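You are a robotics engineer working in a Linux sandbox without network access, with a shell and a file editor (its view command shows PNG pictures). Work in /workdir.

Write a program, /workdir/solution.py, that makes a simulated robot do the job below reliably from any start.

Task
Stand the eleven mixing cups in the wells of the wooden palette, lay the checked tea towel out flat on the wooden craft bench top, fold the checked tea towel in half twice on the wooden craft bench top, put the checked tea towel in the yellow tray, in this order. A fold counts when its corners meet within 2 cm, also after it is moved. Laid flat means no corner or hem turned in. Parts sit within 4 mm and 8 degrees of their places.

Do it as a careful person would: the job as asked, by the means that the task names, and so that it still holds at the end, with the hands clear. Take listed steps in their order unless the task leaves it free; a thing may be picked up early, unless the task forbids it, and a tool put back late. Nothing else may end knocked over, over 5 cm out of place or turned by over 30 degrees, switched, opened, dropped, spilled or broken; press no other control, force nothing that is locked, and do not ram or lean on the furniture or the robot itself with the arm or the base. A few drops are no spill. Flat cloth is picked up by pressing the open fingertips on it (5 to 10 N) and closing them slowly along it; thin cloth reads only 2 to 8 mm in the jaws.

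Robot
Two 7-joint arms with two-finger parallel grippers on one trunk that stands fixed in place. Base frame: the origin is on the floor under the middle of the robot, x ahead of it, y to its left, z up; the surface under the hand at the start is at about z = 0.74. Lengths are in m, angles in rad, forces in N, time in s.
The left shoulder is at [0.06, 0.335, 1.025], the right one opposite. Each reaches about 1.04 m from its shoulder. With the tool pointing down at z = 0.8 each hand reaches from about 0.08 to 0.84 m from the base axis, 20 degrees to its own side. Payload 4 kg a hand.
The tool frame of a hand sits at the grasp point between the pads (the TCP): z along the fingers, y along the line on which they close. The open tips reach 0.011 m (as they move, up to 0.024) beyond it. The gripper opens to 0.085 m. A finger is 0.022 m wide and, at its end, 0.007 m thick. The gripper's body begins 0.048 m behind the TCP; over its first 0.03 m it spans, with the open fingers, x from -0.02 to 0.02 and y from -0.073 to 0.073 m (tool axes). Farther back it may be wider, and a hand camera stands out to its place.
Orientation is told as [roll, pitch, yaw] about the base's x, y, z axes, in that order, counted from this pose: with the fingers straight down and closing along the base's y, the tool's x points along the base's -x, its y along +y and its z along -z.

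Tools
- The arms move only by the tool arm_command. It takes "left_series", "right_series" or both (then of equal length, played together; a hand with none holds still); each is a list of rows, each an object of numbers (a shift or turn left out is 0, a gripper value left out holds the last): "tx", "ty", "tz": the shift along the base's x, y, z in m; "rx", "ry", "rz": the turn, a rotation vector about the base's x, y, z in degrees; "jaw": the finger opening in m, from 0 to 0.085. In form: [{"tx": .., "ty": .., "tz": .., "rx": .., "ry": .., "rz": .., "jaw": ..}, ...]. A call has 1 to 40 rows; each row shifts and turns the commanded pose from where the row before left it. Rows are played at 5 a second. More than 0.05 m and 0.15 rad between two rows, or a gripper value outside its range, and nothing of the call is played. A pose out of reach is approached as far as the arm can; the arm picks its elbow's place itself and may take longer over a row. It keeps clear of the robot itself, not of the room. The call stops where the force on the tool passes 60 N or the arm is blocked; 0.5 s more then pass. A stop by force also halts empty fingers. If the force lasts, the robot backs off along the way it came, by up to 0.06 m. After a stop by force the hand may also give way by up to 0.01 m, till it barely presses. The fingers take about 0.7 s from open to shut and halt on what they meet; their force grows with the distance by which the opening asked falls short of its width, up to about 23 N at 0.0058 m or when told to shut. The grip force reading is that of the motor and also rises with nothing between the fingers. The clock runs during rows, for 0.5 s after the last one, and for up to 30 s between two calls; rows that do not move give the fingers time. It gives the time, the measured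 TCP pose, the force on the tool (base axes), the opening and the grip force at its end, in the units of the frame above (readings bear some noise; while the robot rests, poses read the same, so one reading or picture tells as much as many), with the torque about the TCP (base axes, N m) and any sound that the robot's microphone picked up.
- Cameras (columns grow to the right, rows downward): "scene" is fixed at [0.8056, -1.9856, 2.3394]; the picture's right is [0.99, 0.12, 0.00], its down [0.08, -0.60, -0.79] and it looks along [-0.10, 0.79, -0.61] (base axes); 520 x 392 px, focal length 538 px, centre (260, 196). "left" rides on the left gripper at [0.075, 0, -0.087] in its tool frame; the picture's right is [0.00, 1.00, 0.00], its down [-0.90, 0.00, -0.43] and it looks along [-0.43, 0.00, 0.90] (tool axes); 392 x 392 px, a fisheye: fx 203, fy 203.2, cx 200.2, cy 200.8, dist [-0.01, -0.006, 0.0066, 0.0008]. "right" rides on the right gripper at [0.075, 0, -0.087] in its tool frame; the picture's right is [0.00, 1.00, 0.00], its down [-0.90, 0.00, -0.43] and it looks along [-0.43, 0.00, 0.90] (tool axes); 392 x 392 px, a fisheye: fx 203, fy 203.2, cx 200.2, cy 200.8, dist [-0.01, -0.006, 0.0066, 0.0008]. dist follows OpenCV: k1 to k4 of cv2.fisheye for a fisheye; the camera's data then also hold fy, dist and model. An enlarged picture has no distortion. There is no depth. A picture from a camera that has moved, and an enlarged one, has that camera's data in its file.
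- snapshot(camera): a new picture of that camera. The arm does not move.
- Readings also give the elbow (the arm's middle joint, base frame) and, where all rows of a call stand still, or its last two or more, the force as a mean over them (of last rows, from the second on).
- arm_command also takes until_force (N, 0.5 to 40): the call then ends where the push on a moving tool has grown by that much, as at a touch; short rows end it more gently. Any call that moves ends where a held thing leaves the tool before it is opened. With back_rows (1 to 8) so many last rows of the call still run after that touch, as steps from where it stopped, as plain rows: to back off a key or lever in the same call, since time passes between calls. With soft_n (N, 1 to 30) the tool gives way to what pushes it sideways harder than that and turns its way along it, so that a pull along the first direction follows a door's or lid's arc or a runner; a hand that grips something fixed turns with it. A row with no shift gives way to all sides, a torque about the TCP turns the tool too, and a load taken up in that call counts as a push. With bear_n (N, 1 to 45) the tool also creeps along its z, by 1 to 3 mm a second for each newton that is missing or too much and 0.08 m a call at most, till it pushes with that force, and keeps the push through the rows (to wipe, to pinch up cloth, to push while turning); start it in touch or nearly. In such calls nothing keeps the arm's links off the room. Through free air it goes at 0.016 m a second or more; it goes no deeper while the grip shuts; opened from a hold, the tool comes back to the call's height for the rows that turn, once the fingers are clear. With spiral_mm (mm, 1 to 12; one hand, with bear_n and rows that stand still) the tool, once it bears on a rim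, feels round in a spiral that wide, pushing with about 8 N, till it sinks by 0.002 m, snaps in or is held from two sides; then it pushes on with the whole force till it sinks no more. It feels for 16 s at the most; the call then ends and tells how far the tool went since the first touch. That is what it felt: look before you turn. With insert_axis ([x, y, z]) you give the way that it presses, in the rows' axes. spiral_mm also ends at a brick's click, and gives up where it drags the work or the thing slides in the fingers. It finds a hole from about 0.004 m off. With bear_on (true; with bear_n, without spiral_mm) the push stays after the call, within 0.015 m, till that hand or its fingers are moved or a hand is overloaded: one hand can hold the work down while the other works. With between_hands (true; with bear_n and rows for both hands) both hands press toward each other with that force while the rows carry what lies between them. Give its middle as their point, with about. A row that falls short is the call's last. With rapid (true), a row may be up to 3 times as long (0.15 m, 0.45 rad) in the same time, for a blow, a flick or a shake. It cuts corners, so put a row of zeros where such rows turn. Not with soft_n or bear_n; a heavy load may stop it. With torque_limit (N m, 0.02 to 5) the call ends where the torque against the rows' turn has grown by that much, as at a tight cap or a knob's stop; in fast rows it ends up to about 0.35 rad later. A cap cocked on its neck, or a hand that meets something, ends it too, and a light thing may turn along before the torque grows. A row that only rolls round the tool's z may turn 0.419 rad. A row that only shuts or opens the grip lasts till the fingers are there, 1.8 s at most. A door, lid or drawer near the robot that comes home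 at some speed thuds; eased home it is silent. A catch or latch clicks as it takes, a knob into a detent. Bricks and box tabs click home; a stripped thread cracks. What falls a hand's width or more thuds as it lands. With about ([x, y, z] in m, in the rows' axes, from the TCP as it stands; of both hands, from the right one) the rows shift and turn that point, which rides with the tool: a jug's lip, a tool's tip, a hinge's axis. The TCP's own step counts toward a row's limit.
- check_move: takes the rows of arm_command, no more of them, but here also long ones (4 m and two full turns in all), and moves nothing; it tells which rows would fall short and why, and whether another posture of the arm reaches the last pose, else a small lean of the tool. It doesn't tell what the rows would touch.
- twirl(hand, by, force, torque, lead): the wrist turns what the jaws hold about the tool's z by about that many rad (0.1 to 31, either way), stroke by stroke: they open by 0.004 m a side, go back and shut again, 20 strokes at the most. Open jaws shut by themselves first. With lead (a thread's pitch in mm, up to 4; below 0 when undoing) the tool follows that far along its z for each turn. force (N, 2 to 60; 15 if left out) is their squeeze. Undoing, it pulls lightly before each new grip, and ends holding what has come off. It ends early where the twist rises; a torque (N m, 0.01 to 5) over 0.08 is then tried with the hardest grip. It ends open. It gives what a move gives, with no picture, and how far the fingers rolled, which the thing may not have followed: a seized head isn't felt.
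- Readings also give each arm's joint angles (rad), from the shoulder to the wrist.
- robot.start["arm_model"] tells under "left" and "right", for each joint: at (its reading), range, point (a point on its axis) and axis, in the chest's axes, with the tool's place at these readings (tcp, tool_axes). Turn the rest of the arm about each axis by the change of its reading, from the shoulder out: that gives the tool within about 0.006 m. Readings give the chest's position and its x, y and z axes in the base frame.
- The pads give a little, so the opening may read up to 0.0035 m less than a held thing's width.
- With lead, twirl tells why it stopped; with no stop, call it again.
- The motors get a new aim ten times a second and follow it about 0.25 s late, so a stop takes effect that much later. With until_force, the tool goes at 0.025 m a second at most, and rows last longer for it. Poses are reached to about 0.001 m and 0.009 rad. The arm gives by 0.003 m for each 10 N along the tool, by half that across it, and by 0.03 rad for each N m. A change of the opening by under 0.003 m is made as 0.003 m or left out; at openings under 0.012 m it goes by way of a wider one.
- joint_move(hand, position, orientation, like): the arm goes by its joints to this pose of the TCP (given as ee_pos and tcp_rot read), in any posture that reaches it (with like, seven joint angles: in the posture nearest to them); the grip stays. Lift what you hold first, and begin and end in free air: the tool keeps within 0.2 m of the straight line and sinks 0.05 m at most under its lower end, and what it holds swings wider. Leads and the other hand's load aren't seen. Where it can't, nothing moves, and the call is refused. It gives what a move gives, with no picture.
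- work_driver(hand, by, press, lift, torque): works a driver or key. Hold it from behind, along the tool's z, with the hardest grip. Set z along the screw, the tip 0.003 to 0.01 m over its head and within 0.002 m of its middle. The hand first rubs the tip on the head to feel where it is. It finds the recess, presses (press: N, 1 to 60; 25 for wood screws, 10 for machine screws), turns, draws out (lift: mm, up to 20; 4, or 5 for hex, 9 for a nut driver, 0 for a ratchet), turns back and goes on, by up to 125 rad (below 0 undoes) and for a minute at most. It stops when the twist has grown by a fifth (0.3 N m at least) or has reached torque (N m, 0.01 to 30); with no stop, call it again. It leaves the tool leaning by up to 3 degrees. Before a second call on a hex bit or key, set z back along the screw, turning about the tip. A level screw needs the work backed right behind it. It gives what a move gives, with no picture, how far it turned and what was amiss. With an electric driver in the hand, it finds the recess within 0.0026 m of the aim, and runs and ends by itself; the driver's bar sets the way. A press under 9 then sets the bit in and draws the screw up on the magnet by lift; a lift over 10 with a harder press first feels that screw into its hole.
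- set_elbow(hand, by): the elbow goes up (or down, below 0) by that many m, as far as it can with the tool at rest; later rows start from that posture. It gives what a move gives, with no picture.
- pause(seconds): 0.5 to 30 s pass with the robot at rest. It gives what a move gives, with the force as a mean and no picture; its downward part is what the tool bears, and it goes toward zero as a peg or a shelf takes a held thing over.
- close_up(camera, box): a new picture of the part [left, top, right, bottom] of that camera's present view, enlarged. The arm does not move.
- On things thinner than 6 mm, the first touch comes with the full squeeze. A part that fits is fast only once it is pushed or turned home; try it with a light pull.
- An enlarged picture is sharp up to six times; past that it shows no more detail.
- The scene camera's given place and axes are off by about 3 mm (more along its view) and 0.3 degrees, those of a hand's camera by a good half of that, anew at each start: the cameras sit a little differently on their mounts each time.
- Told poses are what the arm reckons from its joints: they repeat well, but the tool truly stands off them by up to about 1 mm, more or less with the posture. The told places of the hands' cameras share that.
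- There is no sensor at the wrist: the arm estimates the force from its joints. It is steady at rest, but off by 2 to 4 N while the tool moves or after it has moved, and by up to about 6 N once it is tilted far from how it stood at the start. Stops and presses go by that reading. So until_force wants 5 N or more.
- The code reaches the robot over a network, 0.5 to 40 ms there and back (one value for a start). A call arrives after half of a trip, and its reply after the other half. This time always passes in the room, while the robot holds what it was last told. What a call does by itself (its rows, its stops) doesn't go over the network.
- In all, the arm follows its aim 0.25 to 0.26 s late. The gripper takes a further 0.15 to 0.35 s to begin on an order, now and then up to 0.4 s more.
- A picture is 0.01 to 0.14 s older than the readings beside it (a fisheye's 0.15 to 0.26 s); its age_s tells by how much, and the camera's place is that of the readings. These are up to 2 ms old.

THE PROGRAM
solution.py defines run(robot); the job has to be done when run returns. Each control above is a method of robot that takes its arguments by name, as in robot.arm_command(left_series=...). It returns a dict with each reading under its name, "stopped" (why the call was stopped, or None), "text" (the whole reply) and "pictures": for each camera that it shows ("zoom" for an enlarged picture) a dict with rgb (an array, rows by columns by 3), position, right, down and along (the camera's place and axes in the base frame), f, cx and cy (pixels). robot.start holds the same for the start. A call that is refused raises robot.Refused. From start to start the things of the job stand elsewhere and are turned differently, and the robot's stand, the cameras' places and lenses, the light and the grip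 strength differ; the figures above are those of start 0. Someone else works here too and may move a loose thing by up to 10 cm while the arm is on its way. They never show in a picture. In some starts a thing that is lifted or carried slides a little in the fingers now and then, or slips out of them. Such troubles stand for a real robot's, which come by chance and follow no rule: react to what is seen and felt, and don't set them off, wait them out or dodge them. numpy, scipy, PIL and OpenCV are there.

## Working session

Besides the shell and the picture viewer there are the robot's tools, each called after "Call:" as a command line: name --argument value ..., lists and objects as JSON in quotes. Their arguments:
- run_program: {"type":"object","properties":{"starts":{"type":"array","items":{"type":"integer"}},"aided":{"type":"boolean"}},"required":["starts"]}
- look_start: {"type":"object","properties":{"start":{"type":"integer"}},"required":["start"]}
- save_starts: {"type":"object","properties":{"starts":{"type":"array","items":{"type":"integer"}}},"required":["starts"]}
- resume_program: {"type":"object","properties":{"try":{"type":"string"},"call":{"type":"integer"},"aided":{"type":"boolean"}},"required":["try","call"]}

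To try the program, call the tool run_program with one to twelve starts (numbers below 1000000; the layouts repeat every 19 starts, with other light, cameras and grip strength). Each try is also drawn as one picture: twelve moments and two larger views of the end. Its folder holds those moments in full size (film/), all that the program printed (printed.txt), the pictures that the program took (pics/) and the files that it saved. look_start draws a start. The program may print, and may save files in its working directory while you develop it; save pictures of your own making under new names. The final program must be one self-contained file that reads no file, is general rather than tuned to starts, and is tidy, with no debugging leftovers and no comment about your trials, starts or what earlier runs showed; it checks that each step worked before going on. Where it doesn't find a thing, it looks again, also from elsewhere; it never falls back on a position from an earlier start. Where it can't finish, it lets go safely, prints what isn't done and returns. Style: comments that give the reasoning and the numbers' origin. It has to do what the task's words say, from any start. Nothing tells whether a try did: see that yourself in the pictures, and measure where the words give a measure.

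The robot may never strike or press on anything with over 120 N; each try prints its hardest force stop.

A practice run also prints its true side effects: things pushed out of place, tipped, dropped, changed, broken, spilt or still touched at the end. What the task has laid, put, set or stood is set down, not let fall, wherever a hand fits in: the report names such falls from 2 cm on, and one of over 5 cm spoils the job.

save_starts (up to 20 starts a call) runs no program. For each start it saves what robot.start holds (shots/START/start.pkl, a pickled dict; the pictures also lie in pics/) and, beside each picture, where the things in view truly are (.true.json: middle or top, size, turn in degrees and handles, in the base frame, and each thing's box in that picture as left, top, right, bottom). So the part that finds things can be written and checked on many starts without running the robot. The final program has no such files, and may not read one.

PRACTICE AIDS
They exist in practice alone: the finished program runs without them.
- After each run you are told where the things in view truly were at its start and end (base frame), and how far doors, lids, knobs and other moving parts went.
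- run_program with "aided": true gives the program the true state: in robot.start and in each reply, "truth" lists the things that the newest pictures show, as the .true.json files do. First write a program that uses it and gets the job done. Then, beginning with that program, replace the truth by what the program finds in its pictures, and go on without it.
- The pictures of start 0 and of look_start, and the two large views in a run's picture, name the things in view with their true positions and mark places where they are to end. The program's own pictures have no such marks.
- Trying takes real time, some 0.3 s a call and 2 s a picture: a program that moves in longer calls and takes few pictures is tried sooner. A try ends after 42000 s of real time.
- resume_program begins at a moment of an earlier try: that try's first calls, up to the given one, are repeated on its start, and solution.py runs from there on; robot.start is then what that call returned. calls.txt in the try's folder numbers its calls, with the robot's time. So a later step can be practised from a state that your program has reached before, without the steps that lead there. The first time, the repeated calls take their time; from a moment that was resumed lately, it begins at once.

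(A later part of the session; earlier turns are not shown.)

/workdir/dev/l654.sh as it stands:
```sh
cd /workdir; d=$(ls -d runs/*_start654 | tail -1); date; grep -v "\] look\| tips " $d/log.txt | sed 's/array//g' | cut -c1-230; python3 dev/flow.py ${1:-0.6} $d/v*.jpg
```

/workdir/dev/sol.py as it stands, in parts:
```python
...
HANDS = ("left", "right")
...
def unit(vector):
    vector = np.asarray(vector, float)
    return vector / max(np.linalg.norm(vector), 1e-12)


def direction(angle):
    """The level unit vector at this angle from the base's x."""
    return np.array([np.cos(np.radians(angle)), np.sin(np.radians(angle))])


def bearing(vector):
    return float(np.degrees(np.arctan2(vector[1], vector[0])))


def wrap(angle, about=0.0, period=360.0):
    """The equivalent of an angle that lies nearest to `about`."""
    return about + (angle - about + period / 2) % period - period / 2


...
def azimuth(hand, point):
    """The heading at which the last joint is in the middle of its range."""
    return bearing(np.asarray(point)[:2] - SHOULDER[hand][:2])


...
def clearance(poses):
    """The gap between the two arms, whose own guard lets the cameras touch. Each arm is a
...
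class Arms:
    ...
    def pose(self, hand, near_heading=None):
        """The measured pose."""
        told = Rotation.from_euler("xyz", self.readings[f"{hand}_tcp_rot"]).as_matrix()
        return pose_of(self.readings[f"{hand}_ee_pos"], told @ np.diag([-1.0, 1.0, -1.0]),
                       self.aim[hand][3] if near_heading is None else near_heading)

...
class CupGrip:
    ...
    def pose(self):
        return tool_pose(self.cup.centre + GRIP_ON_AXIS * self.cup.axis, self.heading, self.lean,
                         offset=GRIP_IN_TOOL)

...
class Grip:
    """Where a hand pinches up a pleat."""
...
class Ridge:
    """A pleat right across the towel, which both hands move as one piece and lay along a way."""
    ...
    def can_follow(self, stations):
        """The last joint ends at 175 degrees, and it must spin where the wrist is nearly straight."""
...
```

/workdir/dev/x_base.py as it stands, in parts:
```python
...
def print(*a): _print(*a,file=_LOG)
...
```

```bash
cd /workdir && sh dev/l654.sh 0.8
```

```text
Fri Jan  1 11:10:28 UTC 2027
[9 413s 13r]   TRUE  [[0.399, -0.301, 0.741], [0.398, 0.086, 0.741], [0.689, 0.096, 0.749], [0.692, -0.298, 0.743]] 0.97 0.749
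[9 413s 13r] == fold 1 -89 [-2. -2.]
[10 413s 16r]   !! check_move  left hand would fall short: row 5 (row 5: the arm would meet the other arm; short by 0.019 m and 0.0 rad; another posture of the arm reaches the last pose)
[11 413s 17r]   ridge [('left', ([ 0.4403, -0.1068]), 1, 10), ('right', ([ 0.6529, -0.1042]), 1, -10)]
[14 430s 156r] pinched [('left', ([ 0.4403, -0.1068]), 0.0024, ([1.2, 0.6, 8.8]), 0.7665), ('right', ([ 0.6529, -0.1042]), 0.004, ([-1.4, -0.1, 10.3]), 0.7655)]
[15 431s 172r]   lifted [0.0024, 0.0024]
[16 439s 277r]   TRUE carried [[0.269, 0.118, 0.774], [0.268, 0.103, 0.772], [0.268, -0.169, 0.77], [0.248, -0.157, 0.776]] 0.1 0.969
[17 443s 327r]   TRUE carried [[0.372, 0.127, 0.741], [0.372, 0.118, 0.741], [0.372, -0.178, 0.741], [0.373, -0.166, 0.746]] 0.5 0.762
[26 454s 371r]   TRUE  [[0.373, 0.127, 0.741], [0.373, 0.119, 0.741], [0.372, -0.177, 0.741], [0.373, -0.165, 0.746]] 0.51 0.753
[26 454s 371r] RESULT [ 8. 13.] share 0.508 body [1. 4.] box [2. 6.]
[26 454s 371r] True [ 1. -1.] {}
[26 454s 371r] == fold 2 [([0.5356, 0.0848]), ([0.4182, 0.0828])] [([ 0.5365, -0.1278]), ([ 0.4191, -0.1268])]
[27 454s 373r]   ridge [('left', ([0.4181, 0.1078]), -179, 0), ('right', ([0.5355, 0.1098]), 1, -10)]
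[30 464s 463r] pinched [('left', ([0.4181, 0.1078]), 0.0052, ([1.6, 2.9, 9.5]), 0.7657), ('right', ([0.5355, 0.1098]), 0.0032, ([-4.9,  3.2, 10. ]), 0.768)]
[32 464s 467r]   TRUE shut [[0.387, 0.096, 0.765], [0.389, 0.106, 0.743], [0.377, -0.175, 0.741], [0.378, -0.163, 0.746]] 0.45 0.765
[33 465s 488r]   lifted [0.0048, 0.0032]
[34 469s 540r]   TRUE carried [[0.381, -0.119, 0.776], [0.392, -0.106, 0.755], [0.377, -0.176, 0.741], [0.377, -0.164, 0.746]] 0.26 0.776
[36 469s 543r]   TRUE over [[0.381, -0.119, 0.776], [0.391, -0.106, 0.755], [0.377, -0.176, 0.741], [0.377, -0.164, 0.746]] 0.26 0.776
[40 473s 589r]   TRUE left [[0.379, -0.14, 0.768], [0.395, -0.124, 0.772], [0.377, -0.176, 0.741], [0.377, -0.164, 0.745]] 0.26 0.772
[46 479s 619r]   TRUE up [[0.377, -0.148, 0.758], [0.387, -0.14, 0.768], [0.377, -0.177, 0.741], [0.377, -0.165, 0.745]] 0.26 0.772
[56 488s 659r]   TRUE  [[0.376, -0.148, 0.758], [0.387, -0.14, 0.768], [0.377, -0.176, 0.741], [0.377, -0.165, 0.745]] 0.26 0.77
[56 488s 659r]   layers [[2.0, 2.0], [3.0, -16.0], [3.0, -16.0]]
[56 488s 659r] RESULT est 17.2
[56 488s 659r] RESULT [12. 21. 46.] share 0.248 body [-2.  1.] box [1. 5.]
[56 488s 659r]   layers [[2.0, 2.0], [3.0, -16.0], [3.0, -16.0]]
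[60 495s 673r] yellow tray Rectangle(centre=([0.615 , 0.2807]), angle=0.0, size=(0.2654999694824219, 0.21600001525878906))
[63 498s 681r] follow tray [-0.0011 -0.0008 -0.001 ]
[72 511s 711r] yellow tray Rectangle(centre=([0.4685, 0.1742]), angle=0.0, size=(0.267, 0.21450003051757813))
[79 516s 726r]   TRUE  [[0.376, -0.148, 0.758], [0.387, -0.14, 0.768], [0.377, -0.176, 0.741], [0.377, -0.165, 0.745]] 0.26 0.77
[79 516s 726r]   layers [[2.0, 2.0], [3.0, -15.0], [3.0, -15.0]]
[79 516s 726r] RESULT est 16.5
[79 516s 726r] RESULT [12. 21. 46.] share 0.248 body [-2.  1.] box [0. 6.]
[79 516s 726r]   layers [[2.0, 2.0], [3.0, -15.0], [3.0, -15.0]]
[79 516s 726r] == carry
[79 516s 726r]   VARIANT depth3 0.03
[80 516s 730r]   ridge [('left', ([ 0.5356, -0.0296]), -1, 0), ('right', ([ 0.4064, -0.0281]), 179, -10)]
[83 524s 756r]   TRUE in [[0.377, -0.148, 0.758], [0.387, -0.14, 0.768], [0.377, -0.176, 0.741], [0.377, -0.165, 0.745]] 0.25 0.77
[87 533s 859r] clamped [(0.0052, ([-0.2,  0.9,  0.6])), (0.0052, ([-1.6,  1.7,  3.3]))]
[87 533s 859r]   TRUE shut [[0.376, -0.149, 0.761], [0.388, -0.135, 0.768], [0.377, -0.182, 0.741], [0.377, -0.17, 0.745]] 0.25 0.77
[88 538s 913r]   TRUE carried [[0.368, 0.093, 0.764], [0.379, 0.102, 0.773], [0.366, 0.065, 0.76], [0.367, 0.074, 0.756]] 0.17 0.815
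[90 539s 935r]   TRUE carried [[0.371, 0.148, 0.764], [0.383, 0.156, 0.774], [0.369, 0.114, 0.745], [0.37, 0.127, 0.749]] 0.22 0.785
[92 544s 976r]   elbow left [-0.02   -0.0961 -0.0173]
[93 546s 979r]   elbow right [ 0.1077 -0.0457 -0.0357]
[101 553s 992r]   TRUE  [[0.371, 0.148, 0.765], [0.383, 0.156, 0.774], [0.37, 0.115, 0.745], [0.371, 0.128, 0.749]] 0.26 0.776
[101 553s 992r] in tray by -0.017
[101 553s 992r]   layers [[2.0, 2.0], [-2.0, -28.0], [-2.0, -17.0]]
[101 553s 992r] RESULT est 30.1
[101 553s 992r] RESULT [14. 26. 52.] share 0.25 body [ 1. -2.] box [5. 2.]
[101 553s 992r]   layers [[2.0, 2.0], [-2.0, -28.0], [-2.0, -17.0]]
[105 559s 1003r] yellow tray Rectangle(centre=([0.4663, 0.1742]), angle=0.0, size=(0.27149993896484376, 0.21299995422363283))
[108 562s 1010r] follow tray [ 0.0012 -0.0008  0.0025]
[117 573s 1052r] yellow tray Rectangle(centre=([0.6172, 0.0833]), angle=-28.995960235595703, size=(0.2657630615234375, 0.21538618469238283))
[124 577s 1066r]   TRUE  [[0.52, 0.108, 0.765], [0.534, 0.111, 0.774], [0.502, 0.079, 0.745], [0.509, 0.09, 0.749]] 0.26 0.775
[124 577s 1066r] in tray by -0.0164
[124 577s 1066r]   layers [[2.0, 2.0], [-2.0, 4.0], [0.0, 4.0]]
[124 577s 1066r] RESULT est 4.1
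[124 577s 1066r] RESULT [14. 26. 54.] share 0.251 body [ 2. -1.] box [5. 2.]
[124 577s 1066r]   layers [[2.0, 2.0], [-2.0, 4.0], [0.0, 4.0]]
(948, 1744, 3)
```

View /workdir/view/m.jpg

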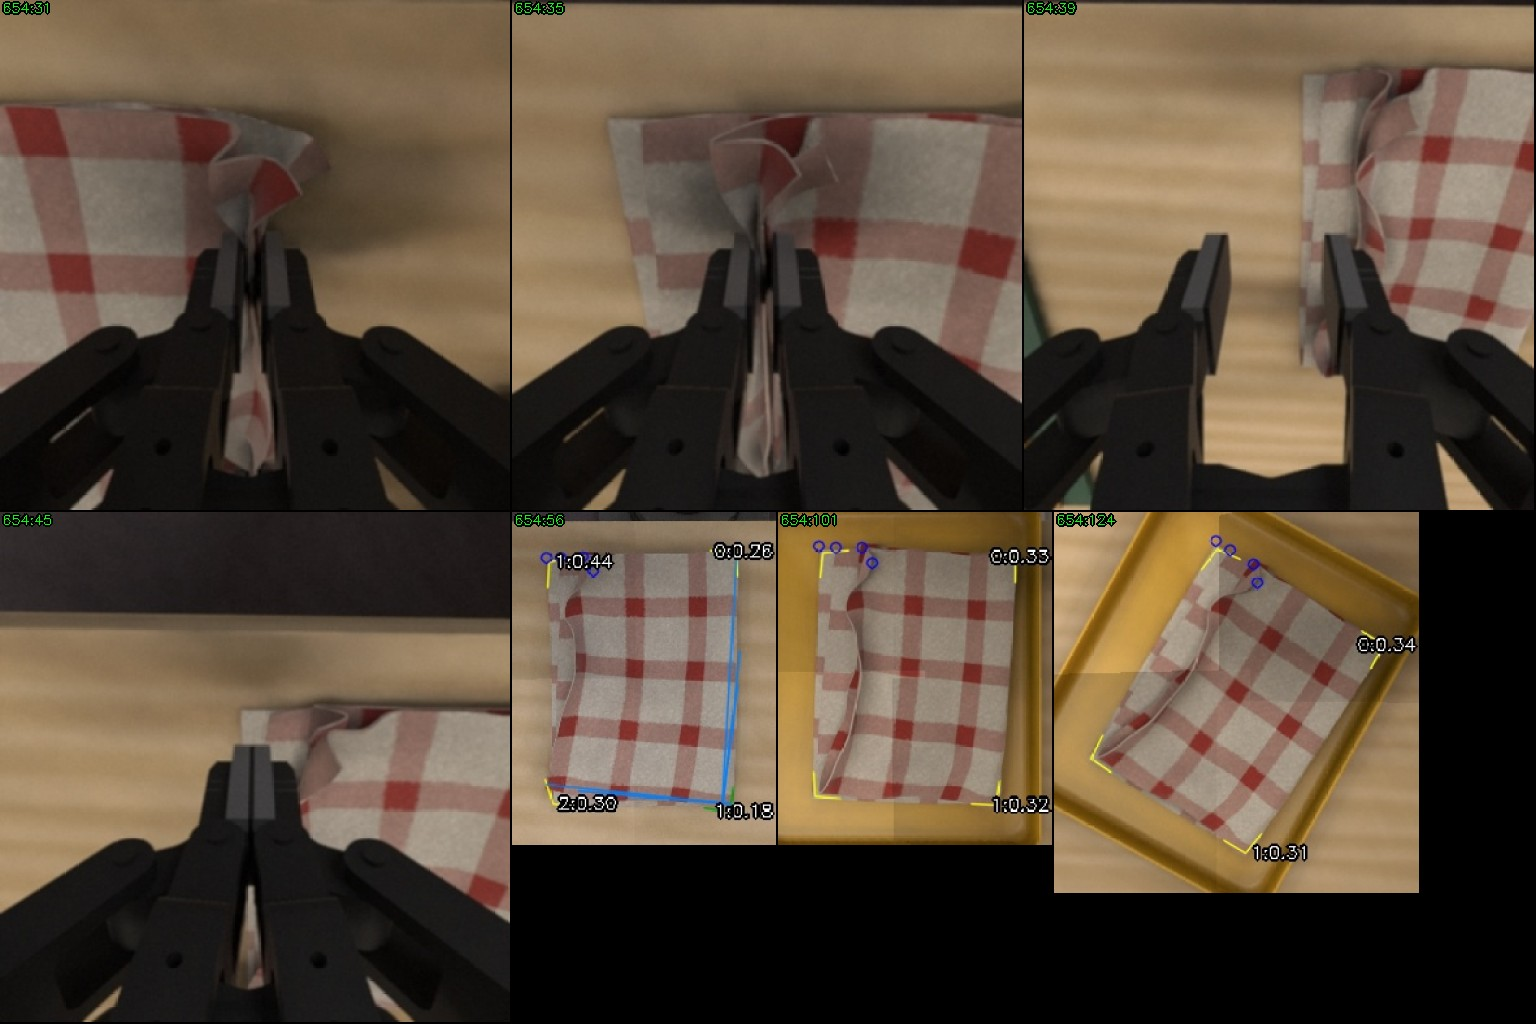

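```bash
cd /workdir && ls runs/050_start654/ && python3 dev/flow.py 1.3 runs/050_start654/v*_31.jpg runs/050_start654/v*_35.jpg runs/050_start654/v*_39.jpg / runs/050_start654/v*_45.jpg runs/050_start654/v*_56.jpg runs/050_start654/v*_101.jpg runs/050_start654/v*_124.jpg
```

```text
calls.txt
d001_towel.pkl
d002_towel.pkl
d011_towel.pkl
d012_towel.pkl
d016_towel.pkl
d017_towel.pkl
film
film.png
log.txt
pics
printed.txt
solution.py
v001_towel_9.jpg
v002_towel_26.jpg
v003_shut_31.jpg
v004_shut_32.jpg
v005_over_35.jpg
v006_over_36.jpg
v007_left_39.jpg
v008_left_40.jpg
v009_up_45.jpg
v010_up_46.jpg
v011_towel_56.jpg
v012_towel_79.jpg
v013_in_83.jpg
v014_shut_87.jpg
v015_over_89.jpg
v016_towel_101.jpg
v017_towel_124.jpg
(1024, 1536, 3)
```

View /workdir/view/m.jpg

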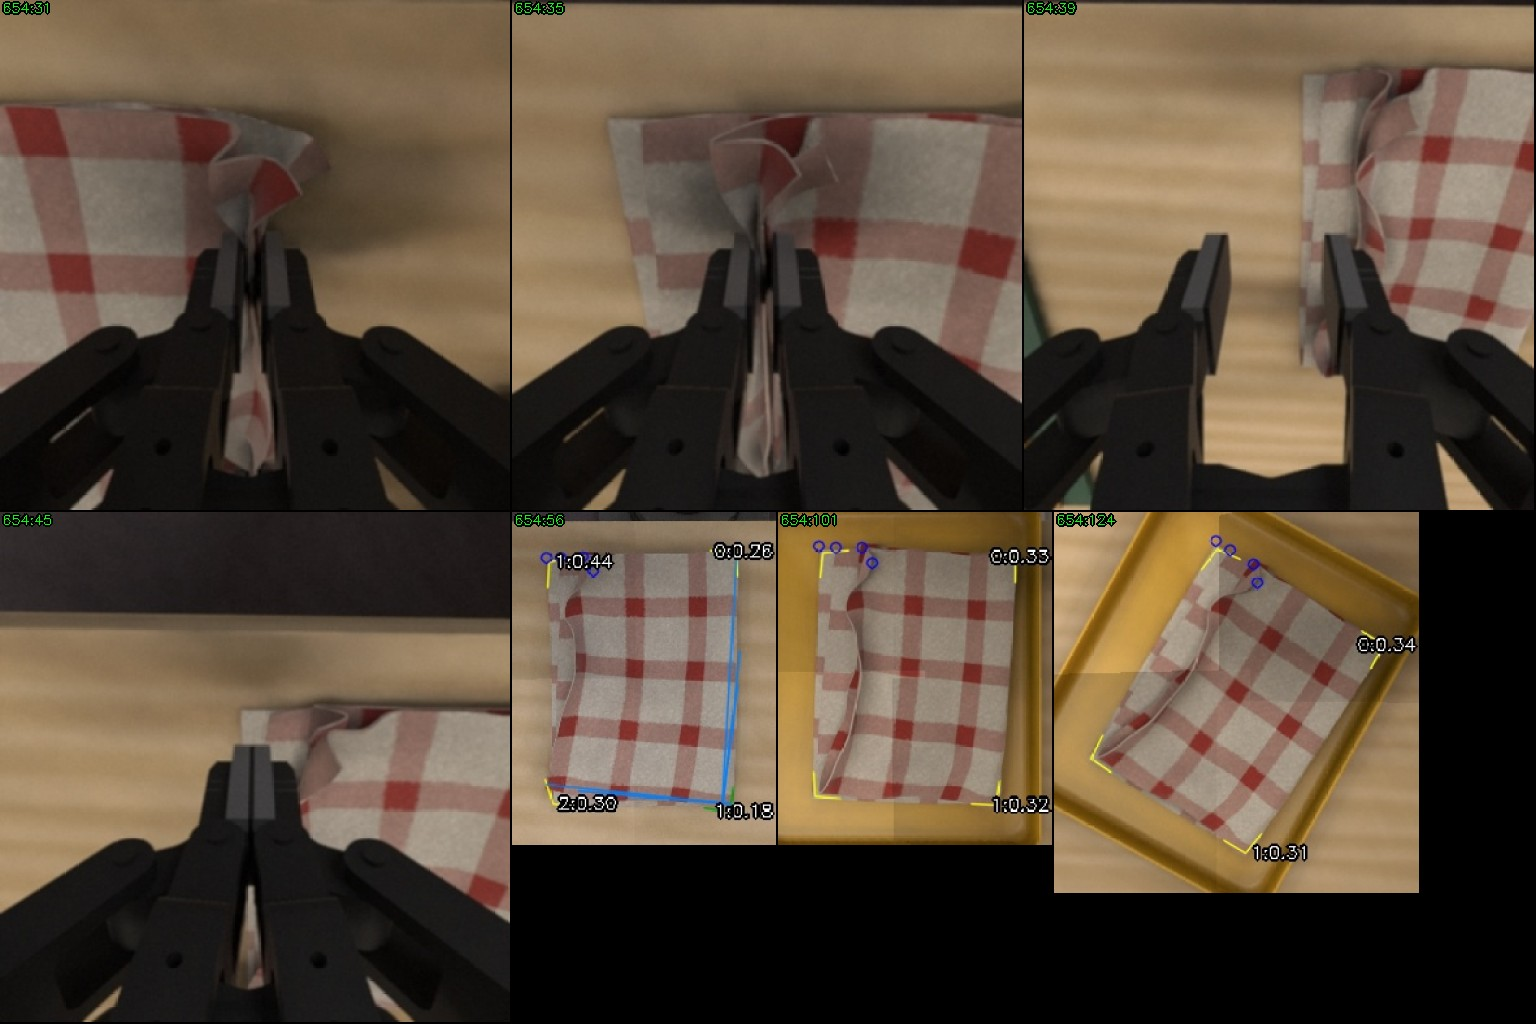

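```bash
cd /workdir && cat dev/layers.py dev/packets.py; for r in 019 026 027 036; do python3 dev/layers.py $r; done; grep -n "def fold_again" -A32 src_bak9/p8*; python3 dev/packets.py 036
```

```text
# true corners of each packet relative to the top one, in layer order; with the pinch readings
import sys,glob,re,numpy as np
from numpy import array
np.set_printoptions(linewidth=200,suppress=True,legacy='1.25')
def C(l): return np.array(eval(l[l.index('[['):l.index(']]')+2]))
for d in sorted(sum((glob.glob(f'/workdir/runs/{r}_*') for r in sys.argv[1:]),[])):
    L=open(d+'/log.txt').read().splitlines()
    for i,l in enumerate(L):
        if '== fold 2' not in l: continue
        s=C([x for x in L[:i] if 'TRUE' in x][-1]); k=max(np.argsort(s[:,1])[:2],key=lambda k:s[k,2]); o=[k,k^1,k^2,k^3]
        R=L[i+1:i+25]; R=R[:next((j for j,x in enumerate(R) if 'RESULT' in x or 'TROUBLE' in x),25)]
        T=[C(x)[o] for x in R if 'TRUE' in x]; P=[eval(x.split('pinched')[1]) for x in R if 'pinched' in x]; W=[eval(x.split('lifted')[1]) for x in R if 'lifted' in x]
        W+=[eval(x[x.rindex('['):]) for x in R if ' tips ' in x]
        if len(T)<3: continue
        far=np.argsort([-p[1][0] for p in P[0]]); f=lambda a:' '.join(f'{v*1000:3.0f}' for v in a)
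        g=np.linalg.norm(T[-1][:,None]-T[-1],axis=-1).max()
        print(d[-12:].replace('_start','/'),l.split()[0][1:].rjust(3),f'g{g*1000:3.0f} w',' '.join('/'.join(f'{w[j]*1000:.1f}' for j in far) for w in [[p[2] for p in P[0]]]+W[:2]),'F','/'.join(f'{P[0][j][3][2]:2.0f}' for j in far),'| hang dz',f(T[0][1:,2]-T[0][0,2]),'| v',f(T[-1][1:,1]-T[-1][0,1]),'| u',f(T[-1][1:,0]-T[-1][0,0]))
# collect folded views with truth -> /tmp/packets.pkl, and draw them
import sys; sys.path.insert(0,'/workdir/dev')
from sol import *
import pickle,glob
out=[]; seen=set()
for f in sorted(glob.glob('/workdir/runs/0*/d*_towel.pkl')):
    if int(f.split('/')[-2][:3])<12: continue
    d=pickle.load(open(f,'rb')); t=[t for t in d['truth'] if 'tea' in t['name']]
    if not t or t[0]['top_z']>0.785: continue
    C=np.array(t[0]['own_corners']); D=np.sort(np.linalg.norm(C[:,None]-C,axis=-1)[np.triu_indices(4,1)])
    kind='packet' if D[5]<0.08 else 'strip' if D[1]<0.05 and 0.25<D[2]<0.32 else None
    if not kind or C.tobytes() in seen: continue
    seen.add(C.tobytes()); tray=C[:,2].min()>0.7435
    z=CLOTH_Z+LAYER if kind=='strip' else TRAY_FLOOR_Z+4*LAYER if tray else CLOTH_Z+3*LAYER
    out.append(dict(name=f.split('/')[-2].replace('_start','/')+':'+f.split('/')[-1][1:4],kind=kind,tray=tray,C=C,gap=D[5] if kind=='packet' else D[1],args=([dict(p,cast=p.get('cast',(0,0))) for p in d['pictures']],d['low'],d['high'],d['edge_x'],z)))
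pickle.dump(out,open('/tmp/packets.pkl','wb'))
ims=[]
for o in out:
    if o['kind']!='packet' or int(o['name'][:3])<int(sys.argv[1]): continue
    v=TowelView(*o['args']); im=np.zeros((270,230,3),np.uint8); a=v.rgb[:270,:230,::-1]; im[:a.shape[0],:a.shape[1]]=a
    for c in o['C']: cv2.circle(im,tuple(int(x) for x in ((c[:2]-v.low)*1000)[::-1]),2,(255,0,0),1)
    body=np.sqrt(12*np.linalg.eigvalsh(np.cov(v.xy[v.cloth].T)))-sorted(PACKET_SIZE); box=np.sort(v.box.size)-sorted(PACKET_SIZE)
    cv2.putText(im,f"{o['name']}{'T'*int(o['tray'])} g{o['gap']*1000:.0f}",(60,12),0,0.45,(0,255,0),1)
    cv2.putText(im,f"{(body*1000).round()} {(box*1000).round()}",(10,262),0,0.45,(0,255,0),1); ims.append(im)
ims+=[ims[0]*0]*(-len(ims)%8)
cv2.imwrite('/workdir/view/m.jpg',np.vstack([np.hstack(ims[i:i+8]) for i in range(0,len(ims),8)])); print(len(out),len(ims))
/019/81  29 g 12 w 5.9/7.7 3.3/5.5 3.3/5.3 F  8/ 9 | hang dz -15 -16 -14 | v  -9  -8   0 | u   2   2   0
026/570 441 g 16 w 5.3/5.5 4.3/4.3 4.3/4.3 F 10/ 9 | hang dz -14 -26 -21 | v  -6  -3   9 | u  -8  -4  -7
026/574 376 g 62 w 5.1/8.0 4.8/7.0 4.8/7.0 F  8/ 9 | hang dz   1 -54 -10 | v   8 -22   9 | u  -7  47  -5
026/578 320 g 65 w 6.0/6.8 6.0/5.6 4.8/5.2 F  9/11 | hang dz -15 -12  27 | v -11  10  46 | u  -2   9 -33
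027/609 166 g 44 w 3.1/4.3 3.1/4.3 3.1/3.9 F  9/ 9 | hang dz -35  -9  -6 | v -32  -1  10 | u  11   2  -2
027/612 138 g 26 w 9.9/4.4 3.5/4.4 3.5/4.4 F  9/ 9 | hang dz  -4  -3  -1 | v   1   7  18 | u  -3 -10 -18
027/614 124 g 10 w 4.0/4.4 3.5/4.4 3.5/4.4 F 10/ 9 | hang dz -14 -18 -16 | v   2   3   9 | u  -4   2  -4
027/616 199 g 24 w 9.5/6.5 6.1/3.4 3.0/3.4 F 10/11 | hang dz -13 -18 -15 | v -10  -4   4 | u -22   1  -2
027/617 209 g 30 w 4.7/4.0 4.0/3.5 4.0/3.5 F  9/ 9 | hang dz  -7 -31 -10 | v  -2  -7   3 | u   3  27  -1
027/619 149 g280 w 55.2/52.4 55.2/54.7 55.2/54.7 F -1/ 4 | hang dz  -2  -2   0 | v  -3 277 273 | u  -2   7   8
027/624 191 g 43 w 9.7/3.9 9.4/3.9 9.0/3.9 F  9/10 | hang dz  -7 -21   3 | v  -2 -10  31 | u   4  -6   6
027/626 228 g302 w 58.9/68.8 61.2/60.0 61.2/59.7 F  4/-2 | hang dz  -3  -3  -3 | v -10 278 287 | u  17 -36 -38
027/633 213 g 13 w 4.8/5.3 4.4/4.8 4.4/4.8 F 10/ 8 | hang dz  -9  -8  -7 | v  -2   2  11 | u  -1   2  -1
036/648 446 g 31 w 5.1/3.5 2.7/3.5 2.7/3.5 F  8/10 | hang dz -20  -8  -4 | v -10   5  18 | u   3  -4 -11
036/649 360 g 16 w 6.5/5.3 3.2/4.3 3.2/4.3 F  8/12 | hang dz -17 -11  -9 | v  -9   3   7 | u  -3  -6  -6
036/653 422 g 30 w 2.8/5.6 2.8/2.8 2.8/2.8 F  9/ 9 | hang dz  -7 -39  -6 | v  -5  12  15 | u  -2  22  -8
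036/653 649 g 99 w 4.8/8.7 2.8/8.1 2.8/2.5 F  8/ 9 | hang dz -39 -33 -12 | v -36  35  -3 | u  50  93   6
036/654 344 g 35 w 4.4/4.4 4.0/4.4 4.0/4.4 F 10/ 9 | hang dz -24  -7  -6 | v -19   6  14 | u   3  -4  -9
036/654 570 g 23 w 4.0/5.2 4.0/4.8 4.0/4.8 F  9/10 | hang dz  -8 -12  -4 | v  -3   0  19 | u   3   3  -1
036/656 357 g 33 w 3.2/7.7 3.2/4.1 3.2/4.1 F  8/ 9 | hang dz  19  18  18 | v  16  32  22 | u  -6  -8  -9
036/656 484 g 34 w 4.4/6.0 4.4/3.2 4.4/3.2 F 10/ 8 | hang dz -14 -21  -3 | v  -9 -11  20 | u  13  12  -1
036/656 628 g 23 w 6.5/7.1 4.4/4.1 4.1/4.1 F  9/ 9 | hang dz -13 -19  -8 | v  -7 -10  12 | u   2   5   0
036/657 341 g 14 w 5.6/7.2 3.6/4.4 3.2/4.4 F  9/ 9 | hang dz  -7  -8  -5 | v   1   3  12 | u  -2   2  -3
036/657 658 g 47 w 6.4/3.2 3.2/3.2 3.2/3.2 F  9/10 | hang dz -33  -3  -4 | v -31   4  14 | u   9   2  -6
036/658 400 g 28 w 4.8/4.0 3.2/3.6 3.2/3.6 F  9/10 | hang dz  -3 -21  -8 | v   4 -12  13 | u  -1   9  -3
036/658 573 g 29 w 5.2/3.6 4.8/3.6 4.8/3.6 F  9/10 | hang dz -17  -9  -6 | v -12  -1  14 | u   5   7  -7
036/659 333 g 24 w 8.0/7.6 7.6/5.7 7.6/5.7 F  9/10 | hang dz  -1 -13   5 | v   0 -10  13 | u   6   2  -5
036/661 486 g 17 w 3.2/6.1 3.2/3.5 3.2/3.5 F  9/ 8 | hang dz -19 -21 -19 | v -16 -13  -5 | u   5   1   0
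036/662 342 g 30 w 4.8/7.2 3.2/4.0 3.2/3.6 F  9/ 9 | hang dz  -4 -35  -2 | v  -1   0  16 | u   5  16  -9
036/662 637 g 32 w 5.6/5.6 3.6/3.6 3.6/3.6 F  8/ 8 | hang dz -23  -7  -8 | v -14   5  13 | u   9  -1  -9
036/663 446 g 25 w 4.8/3.6 4.8/3.6 4.8/3.6 F  9/ 8 | hang dz   9  -3 -17 | v   5  14  -9 | u -13  -8   2
036/663 661 g 30 w 4.4/4.8 4.4/3.6 4.0/3.6 F  9/ 9 | hang dz -20   2  -8 | v -13   7  13 | u   5  -3 -10
254:def fold_again(hands, strip):
255-    """Towards the tray. It takes a wide pinch to get hold of the lower layer too."""
256-    ends = np.array([strip.find((along, TOWEL_WIDTH / 2)) for along in (0.03, TOWEL_LENGTH / 2 - 0.035)])
257-    end = np.array([ends[:, 0].mean(), max(hands.lane.right_y + 0.235, -0.08)])
258-    log('== fold 2', (1000 * (ends - strip.view.box.centre) @ strip.axes.T).round().tolist())  # DEV
259-    middle, _ = fold(hands, ends, 0.072, TOWEL_WIDTH / 2, end, direction(90), 25)
260-    packet = replace(strip, size=strip.size / (1, 2))
261-    return packet.seen_in(hands.look(middle, 0.3, CLOTH_Z + 3 * LAYER))
262-
263-
264-def put_in_tray(hands, view):
265-    """Take the folded towel by its last fold and draw it low over the rim of the tray, which
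266-    stands next to it: if it hung, its inner layers could slide out. That fold is a loop 2 cm
267-    high, and tilted fingers get under it and over it, where a pinch would shift the layers."""
268-    way, extent = view.box.leftward
269-    edge, tilt, opening = view.box.centre + extent / 2 * way, 35, 0.03
270-    log('== carry')  # DEV
271-    cosine, sine = direction(tilt)
272-
273-    def wedge(depth, width, height=0.0):
274-        """The station with the upper fingertips this far in from the edge, the lower ones on the bench."""
275-        return edge - (depth - width / 2 * cosine) * way, height + (FINGER_THICKNESS + width / 2) * sine, tilt
276-
277-    depth = dev_choice('depth3')
278-    taking = [wedge(0.012, opening, 0.06), wedge(0.012, opening),
279-              *(wedge(depth, share * opening) for share in (1.0, 0.65, 0.3))]
280-    end = hands.lane.tray.centre + (PACKET_SIZE[1] / 2 - 0.02) * way
281-    # Upright hands slacken the upper layers, which then ride on the lowest one.
282-    drawing = [(taking[-1][0], 0.016, 0), (edge, 0.05, 0), (end - 0.08 * way, 0.05, -5),
283-               (end - 0.02 * way, 0.03, -15), (end, 0.019, -15)]
284-    ends = edge + (PACKET_SIZE[0] / 2 - 0.033) * np.outer([1, -1], direction(bearing(way) - 90))
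285-    ridge = hands.plan_ridge(ends, opening, way, taking + drawing)
286-    hands.clamp(ridge, taking)
127 32
```

View /workdir/view/m.jpg

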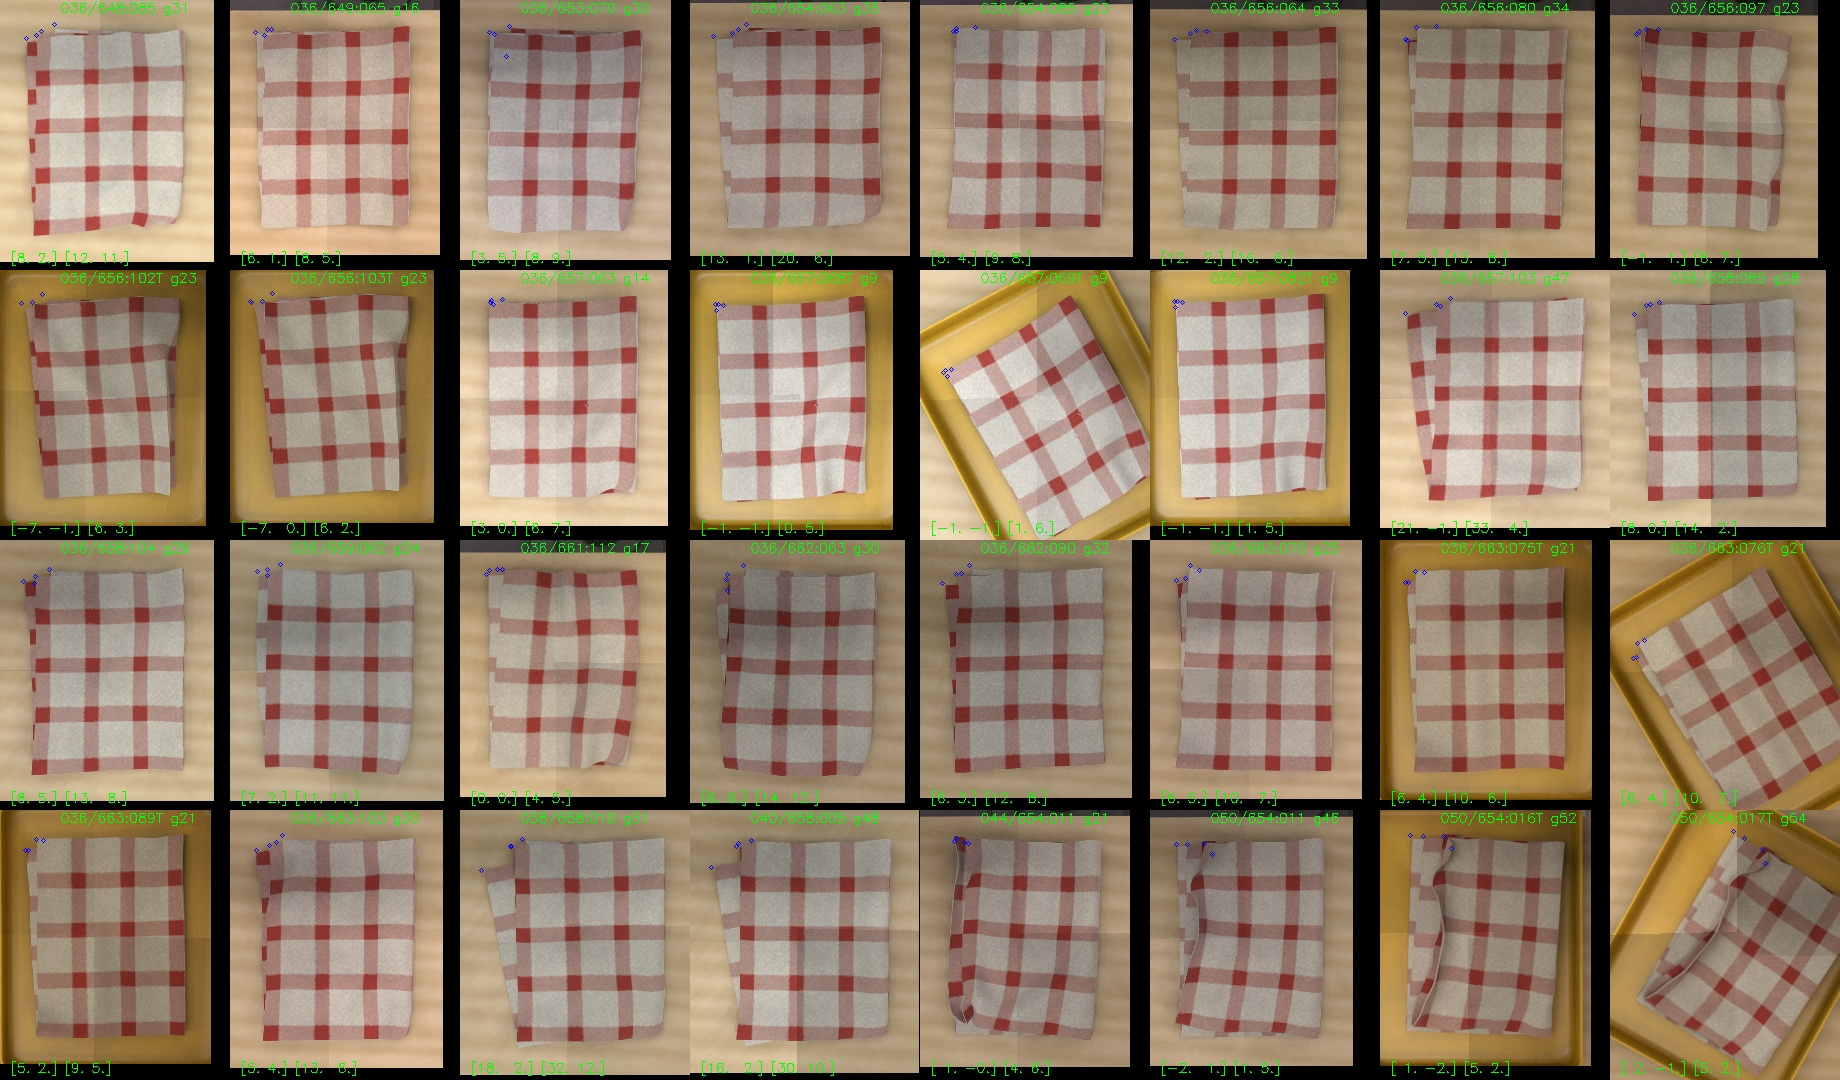

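```bash
cd /workdir && grep " w \|lifted\|TRUE" runs/048_start654/log.txt | sed 's/array//g' | cut -c1-200 | tail -16; f=$(ls runs/048_start654/v*_w*.jpg runs/048_start654/v*lift*.jpg | sort); python3 dev/flow.py 0.8 $(echo "$f" | head -6) / $(echo "$f" | tail -6) / $(ls runs/044_start654/v*.jpg | tail -n +3 | head -6)
```

```text
[15 432s 149r]   lifted [0.002, 0.002]
[16 440s 211r]   TRUE carried [[0.273, 0.116, 0.774], [0.271, 0.106, 0.773], [0.27, -0.17, 0.771], [0.244, -0.158, 0.777]] 0.1 0.97
[17 444s 260r]   TRUE carried [[0.372, 0.125, 0.741], [0.372, 0.118, 0.741], [0.378, -0.179, 0.741], [0.377, -0.167, 0.746]] 0.48 0.762
[26 455s 295r]   TRUE  [[0.373, 0.125, 0.741], [0.372, 0.118, 0.741], [0.378, -0.179, 0.741], [0.376, -0.167, 0.746]] 0.51 0.754
[32 466s 341r] w 0.034 0.0348 [-1.3  3.   9.8] [0.4189 0.1031 0.7403]
[34 468s 368r] w 0.024 0.0172 [-1.   2.3  8.6] [0.4196 0.0965 0.7419]
[36 470s 389r] w 0.014 0.014 [-0.7  3.2  9.1] [0.4197 0.0927 0.742 ]
[38 471s 411r] w 0 0.0036 [-0.2  4.2  8.4] [0.4199 0.0872 0.7421]
[44 475s 458r] lifted 0.0036
[44 475s 458r]   TRUE  [[0.375, 0.079, 0.799], [0.382, 0.088, 0.796], [0.376, -0.175, 0.741], [0.375, -0.163, 0.746]] 0.45 0.815
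[53 491s 530r] w 0.034 0.0332 [-0.1  0.7  9.9] [ 0.4221 -0.1539  0.7405]
[55 492s 541r] w 0.024 0.024 [-1.1  0.3  9. ] [ 0.4221 -0.1485  0.7414]
[57 494s 554r] w 0.014 0.0144 [-0.5 -1.   8.4] [ 0.4224 -0.1438  0.742 ]
[59 495s 578r] w 0 0.008 [-0.2 -2.3  7.8] [ 0.4223 -0.1389  0.7423]
[65 499s 626r] lifted 0.0032
[65 499s 626r]   TRUE  [[0.371, 0.113, 0.742], [0.379, 0.114, 0.741], [0.38, -0.136, 0.792], [0.376, -0.115, 0.816]] 0.44 0.818
(948, 1896, 3)
```

View /workdir/view/m.jpg

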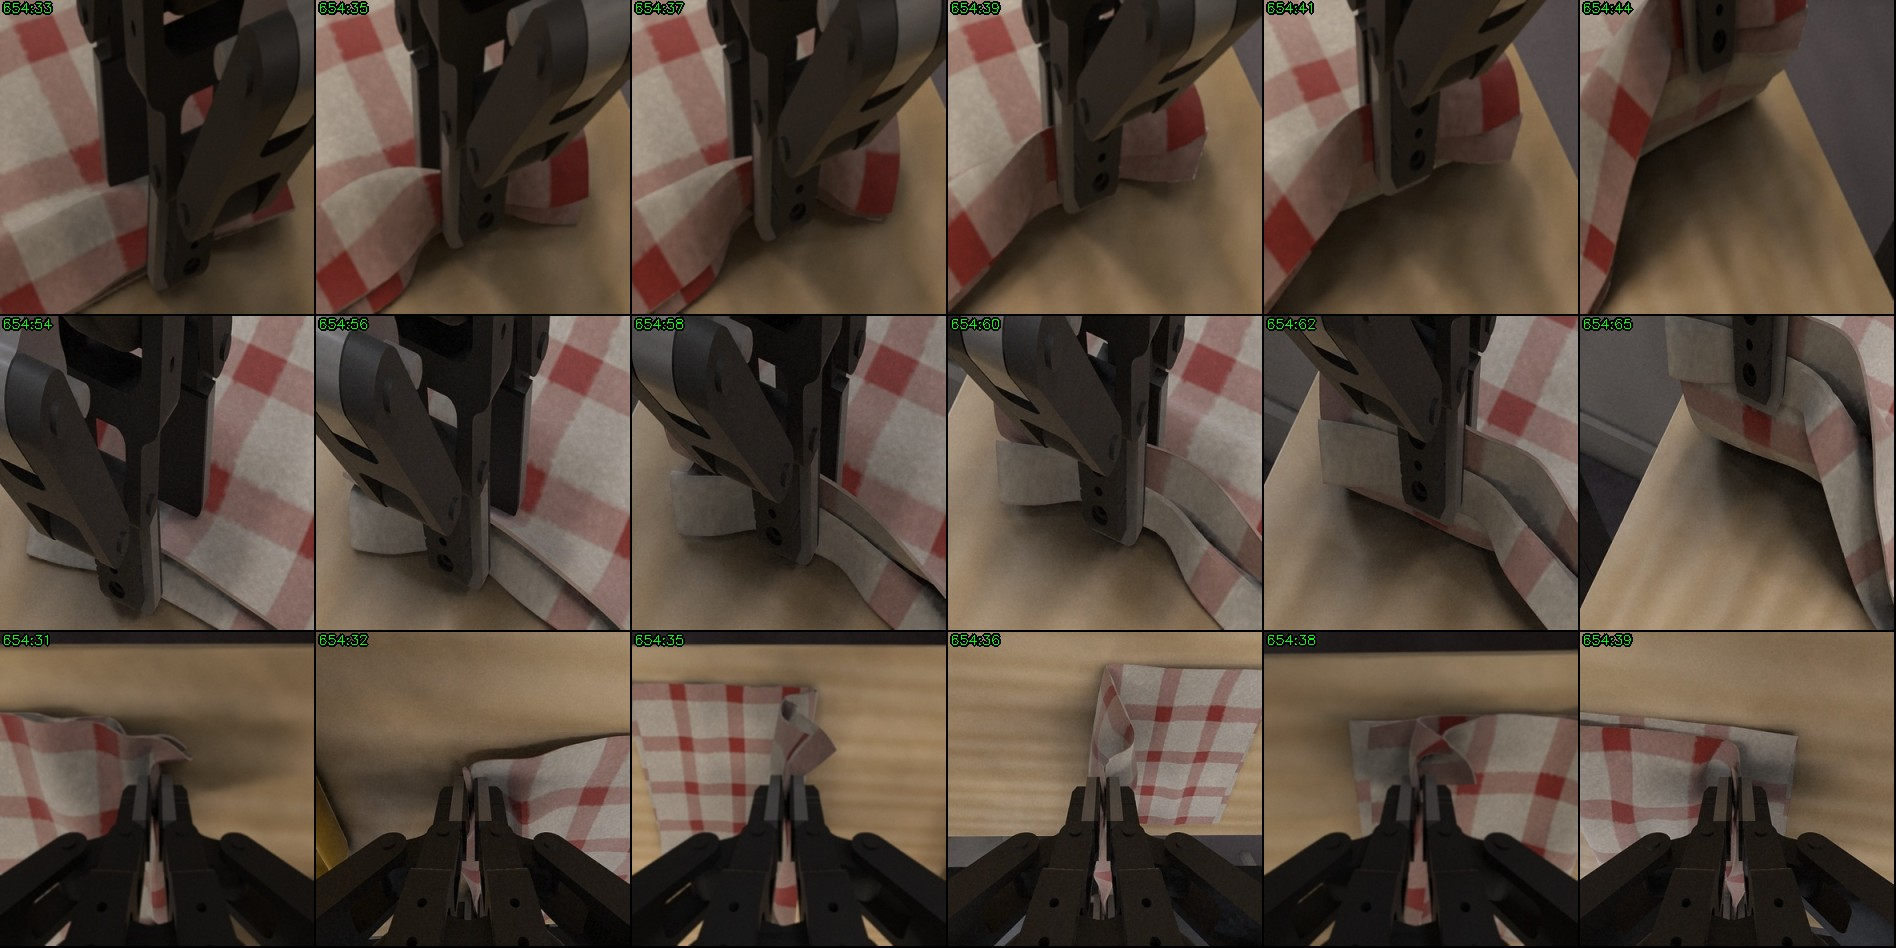

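```bash
cd /workdir && cat > dev/t_slay.py <<'E'
import sys,os; sys.path.insert(0,'/workdir/dev'); os.chdir('/tmp')
from sol import *
left=direction(90)
def ridge(x,span,leans):
    ends=np.array([[x,0],[x+span,0]]); G=[]
    for hand,p,l in zip(HANDS,ends,leans):
        al=-unit(ends.mean(0)-p); G.append(Grip(hand,p,al,left,0.05,heading=wrap(bearing(al),azimuth(hand,p)),lean=-l,step=0.002))
    return Ridge(G,left)
for leans in((0,10),(0,20),(0,30),(10,10)):
    R=ridge(0.418,0.117,leans); print(leans)
    for h in(0.28,0.2,0.11,0.0):
        out=[]
        for y in(-0.2,-0.16,-0.12,-0.08,-0.04,0,0.04,0.08,0.12,0.16):
            ok=[t for t in range(-40,45,5) if R.can_follow([(R.middle+[0,y],h,t)])]
            cl=lambda t:clearance({g.hand:R.pose(g,R.middle+[0,y],h,t) for g in R.grips})
            out.append(f"{y:.2f}:[{ok[0]},{ok[-1]}]{cl(0)*1000:.0f}".ljust(18) if ok else f"{y:.2f}:-- {cl(0)*1000:.0f}".ljust(18))
        print(f'{h:.2f}',*out)
E
python3 dev/t_slay.py
```

```text
(0, 10)
0.28 -0.20:-- -46       -0.16:-- -35       -0.12:-- -24       -0.08:-- -13       -0.04:-- -4        0.00:[0,0]3        0.04:[-10,-5]11    0.08:[-15,-10]18   0.12:[-20,-15]24   0.16:[-30,-25]30  
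0.20 -0.20:[25,30]-25   -0.16:[20,25]-20   -0.12:[15,25]-14   -0.08:[10,20]-8    -0.04:[5,15]-2     0.00:[0,10]4       0.04:[-40,5]11     0.08:[-40,0]18     0.12:[-40,-10]24   0.16:[-40,-15]29  
0.11 -0.20:[-10,25]4    -0.16:[-20,20]5    -0.12:[-25,20]7    -0.08:[-30,15]9    -0.04:[-40,15]11   0.00:[-40,10]14    0.04:[-40,10]16    0.08:[-40,5]20     0.12:[-40,0]24     0.16:[-40,-10]30  
0.00 -0.20:[-15,20]35   -0.16:[-20,15]34   -0.12:[-30,15]33   -0.08:[-35,10]33   -0.04:[-40,10]32   0.00:[-40,5]31     0.04:[-40,5]30     0.08:[-40,5]30     0.12:[-40,0]29     0.16:[-40,-5]30   
(0, 20)
0.28 -0.20:-- -38       -0.16:-- -24       -0.12:-- -10       -0.08:-- 3         -0.04:-- 15        0.00:-- 25         0.04:[-20,-20]35   0.08:[-25,-25]43   0.12:[-30,-30]52   0.16:[-40,-35]52  
0.20 -0.20:[20,20]-29   -0.16:[15,15]-19   -0.12:[5,10]-9     -0.08:[0,5]3       -0.04:[-5,0]14     0.00:[-10,-5]24    0.04:[-20,-10]34   0.08:[-40,-15]44   0.12:[-40,-20]51   0.16:[-40,-25]52  
0.11 -0.20:[-10,25]6    -0.16:[-20,20]8    -0.12:[-25,20]12   -0.08:[-30,15]16   -0.04:[-40,15]21   0.00:[-40,5]26     0.04:[-40,0]34     0.08:[-40,-5]43    0.12:[-40,-15]51   0.16:[-40,-20]52  
0.00 -0.20:[-15,20]46   -0.16:[-20,15]45   -0.12:[-30,15]44   -0.08:[-35,10]43   -0.04:[-40,10]42   0.00:[-40,5]42     0.04:[-40,5]43     0.08:[-40,0]45     0.12:[-40,-10]51   0.16:[-40,-15]52  
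(0, 30)
0.28 -0.20:-- -30       -0.16:-- -15       -0.12:-- 1         -0.08:-- 16        -0.04:-- 29        0.00:-- 42         0.04:-- 54         0.08:-- 64         0.12:-- 64         0.16:-- 64        
0.20 -0.20:-- -31       -0.16:-- -14       -0.12:-- 2         -0.08:-- 16        -0.04:-- 29        0.00:-- 42         0.04:[-25,-25]53   0.08:[-30,-30]64   0.12:[-35,-35]64   0.16:-- 64        
0.11 -0.20:[10,15]-11   -0.16:[5,10]-4     -0.12:[0,5]5       -0.08:[-5,0]16     -0.04:[-40,-5]29   0.00:[-40,-10]42   0.04:[-40,-15]53   0.08:[-40,-25]64   0.12:[-40,-30]64   0.16:[-40,-40]64  
0.00 -0.20:[-15,20]32   -0.16:[-20,15]32   -0.12:[-30,15]32   -0.08:[-35,10]33   -0.04:[-40,5]36    0.00:[-40,-5]42    0.04:[-40,-10]54   0.08:[-40,-20]64   0.12:[-40,-30]64   0.16:[-40,-40]64  
(10, 10)
0.28 -0.20:[20,25]-30   -0.16:[10,20]-16   -0.12:[5,10]-2     -0.08:[-5,5]11     -0.04:[-10,5]21    0.00:[-20,0]31     0.04:[-40,-5]38    0.08:[-40,-10]44   0.12:[-40,-15]51   0.16:[-40,-25]53  
0.20 -0.20:[5,35]-1     -0.16:[-20,30]6    -0.12:[-25,30]13   -0.08:[-30,20]20   -0.04:[-40,15]27   0.00:[-40,10]36    0.04:[-40,5]44     0.08:[-40,0]51     0.12:[-40,-10]53   0.16:[-40,-15]53  
0.11 -0.20:[-15,25]38   -0.16:[-25,25]40   -0.12:[-30,25]42   -0.08:[-40,20]45   -0.04:[-40,20]47   0.00:[-40,15]50    0.04:[-40,10]53    0.08:[-40,5]53     0.12:[-40,0]53     0.16:[-40,-10]53  
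0.00 -0.20:[-20,20]53   -0.16:[-25,20]53   -0.12:[-35,15]53   -0.08:[-40,15]53   -0.04:[-40,10]53   0.00:[-40,10]53    0.04:[-40,5]53     0.08:[-40,5]53     0.12:[-40,0]53     0.16:[-40,-5]53   
```

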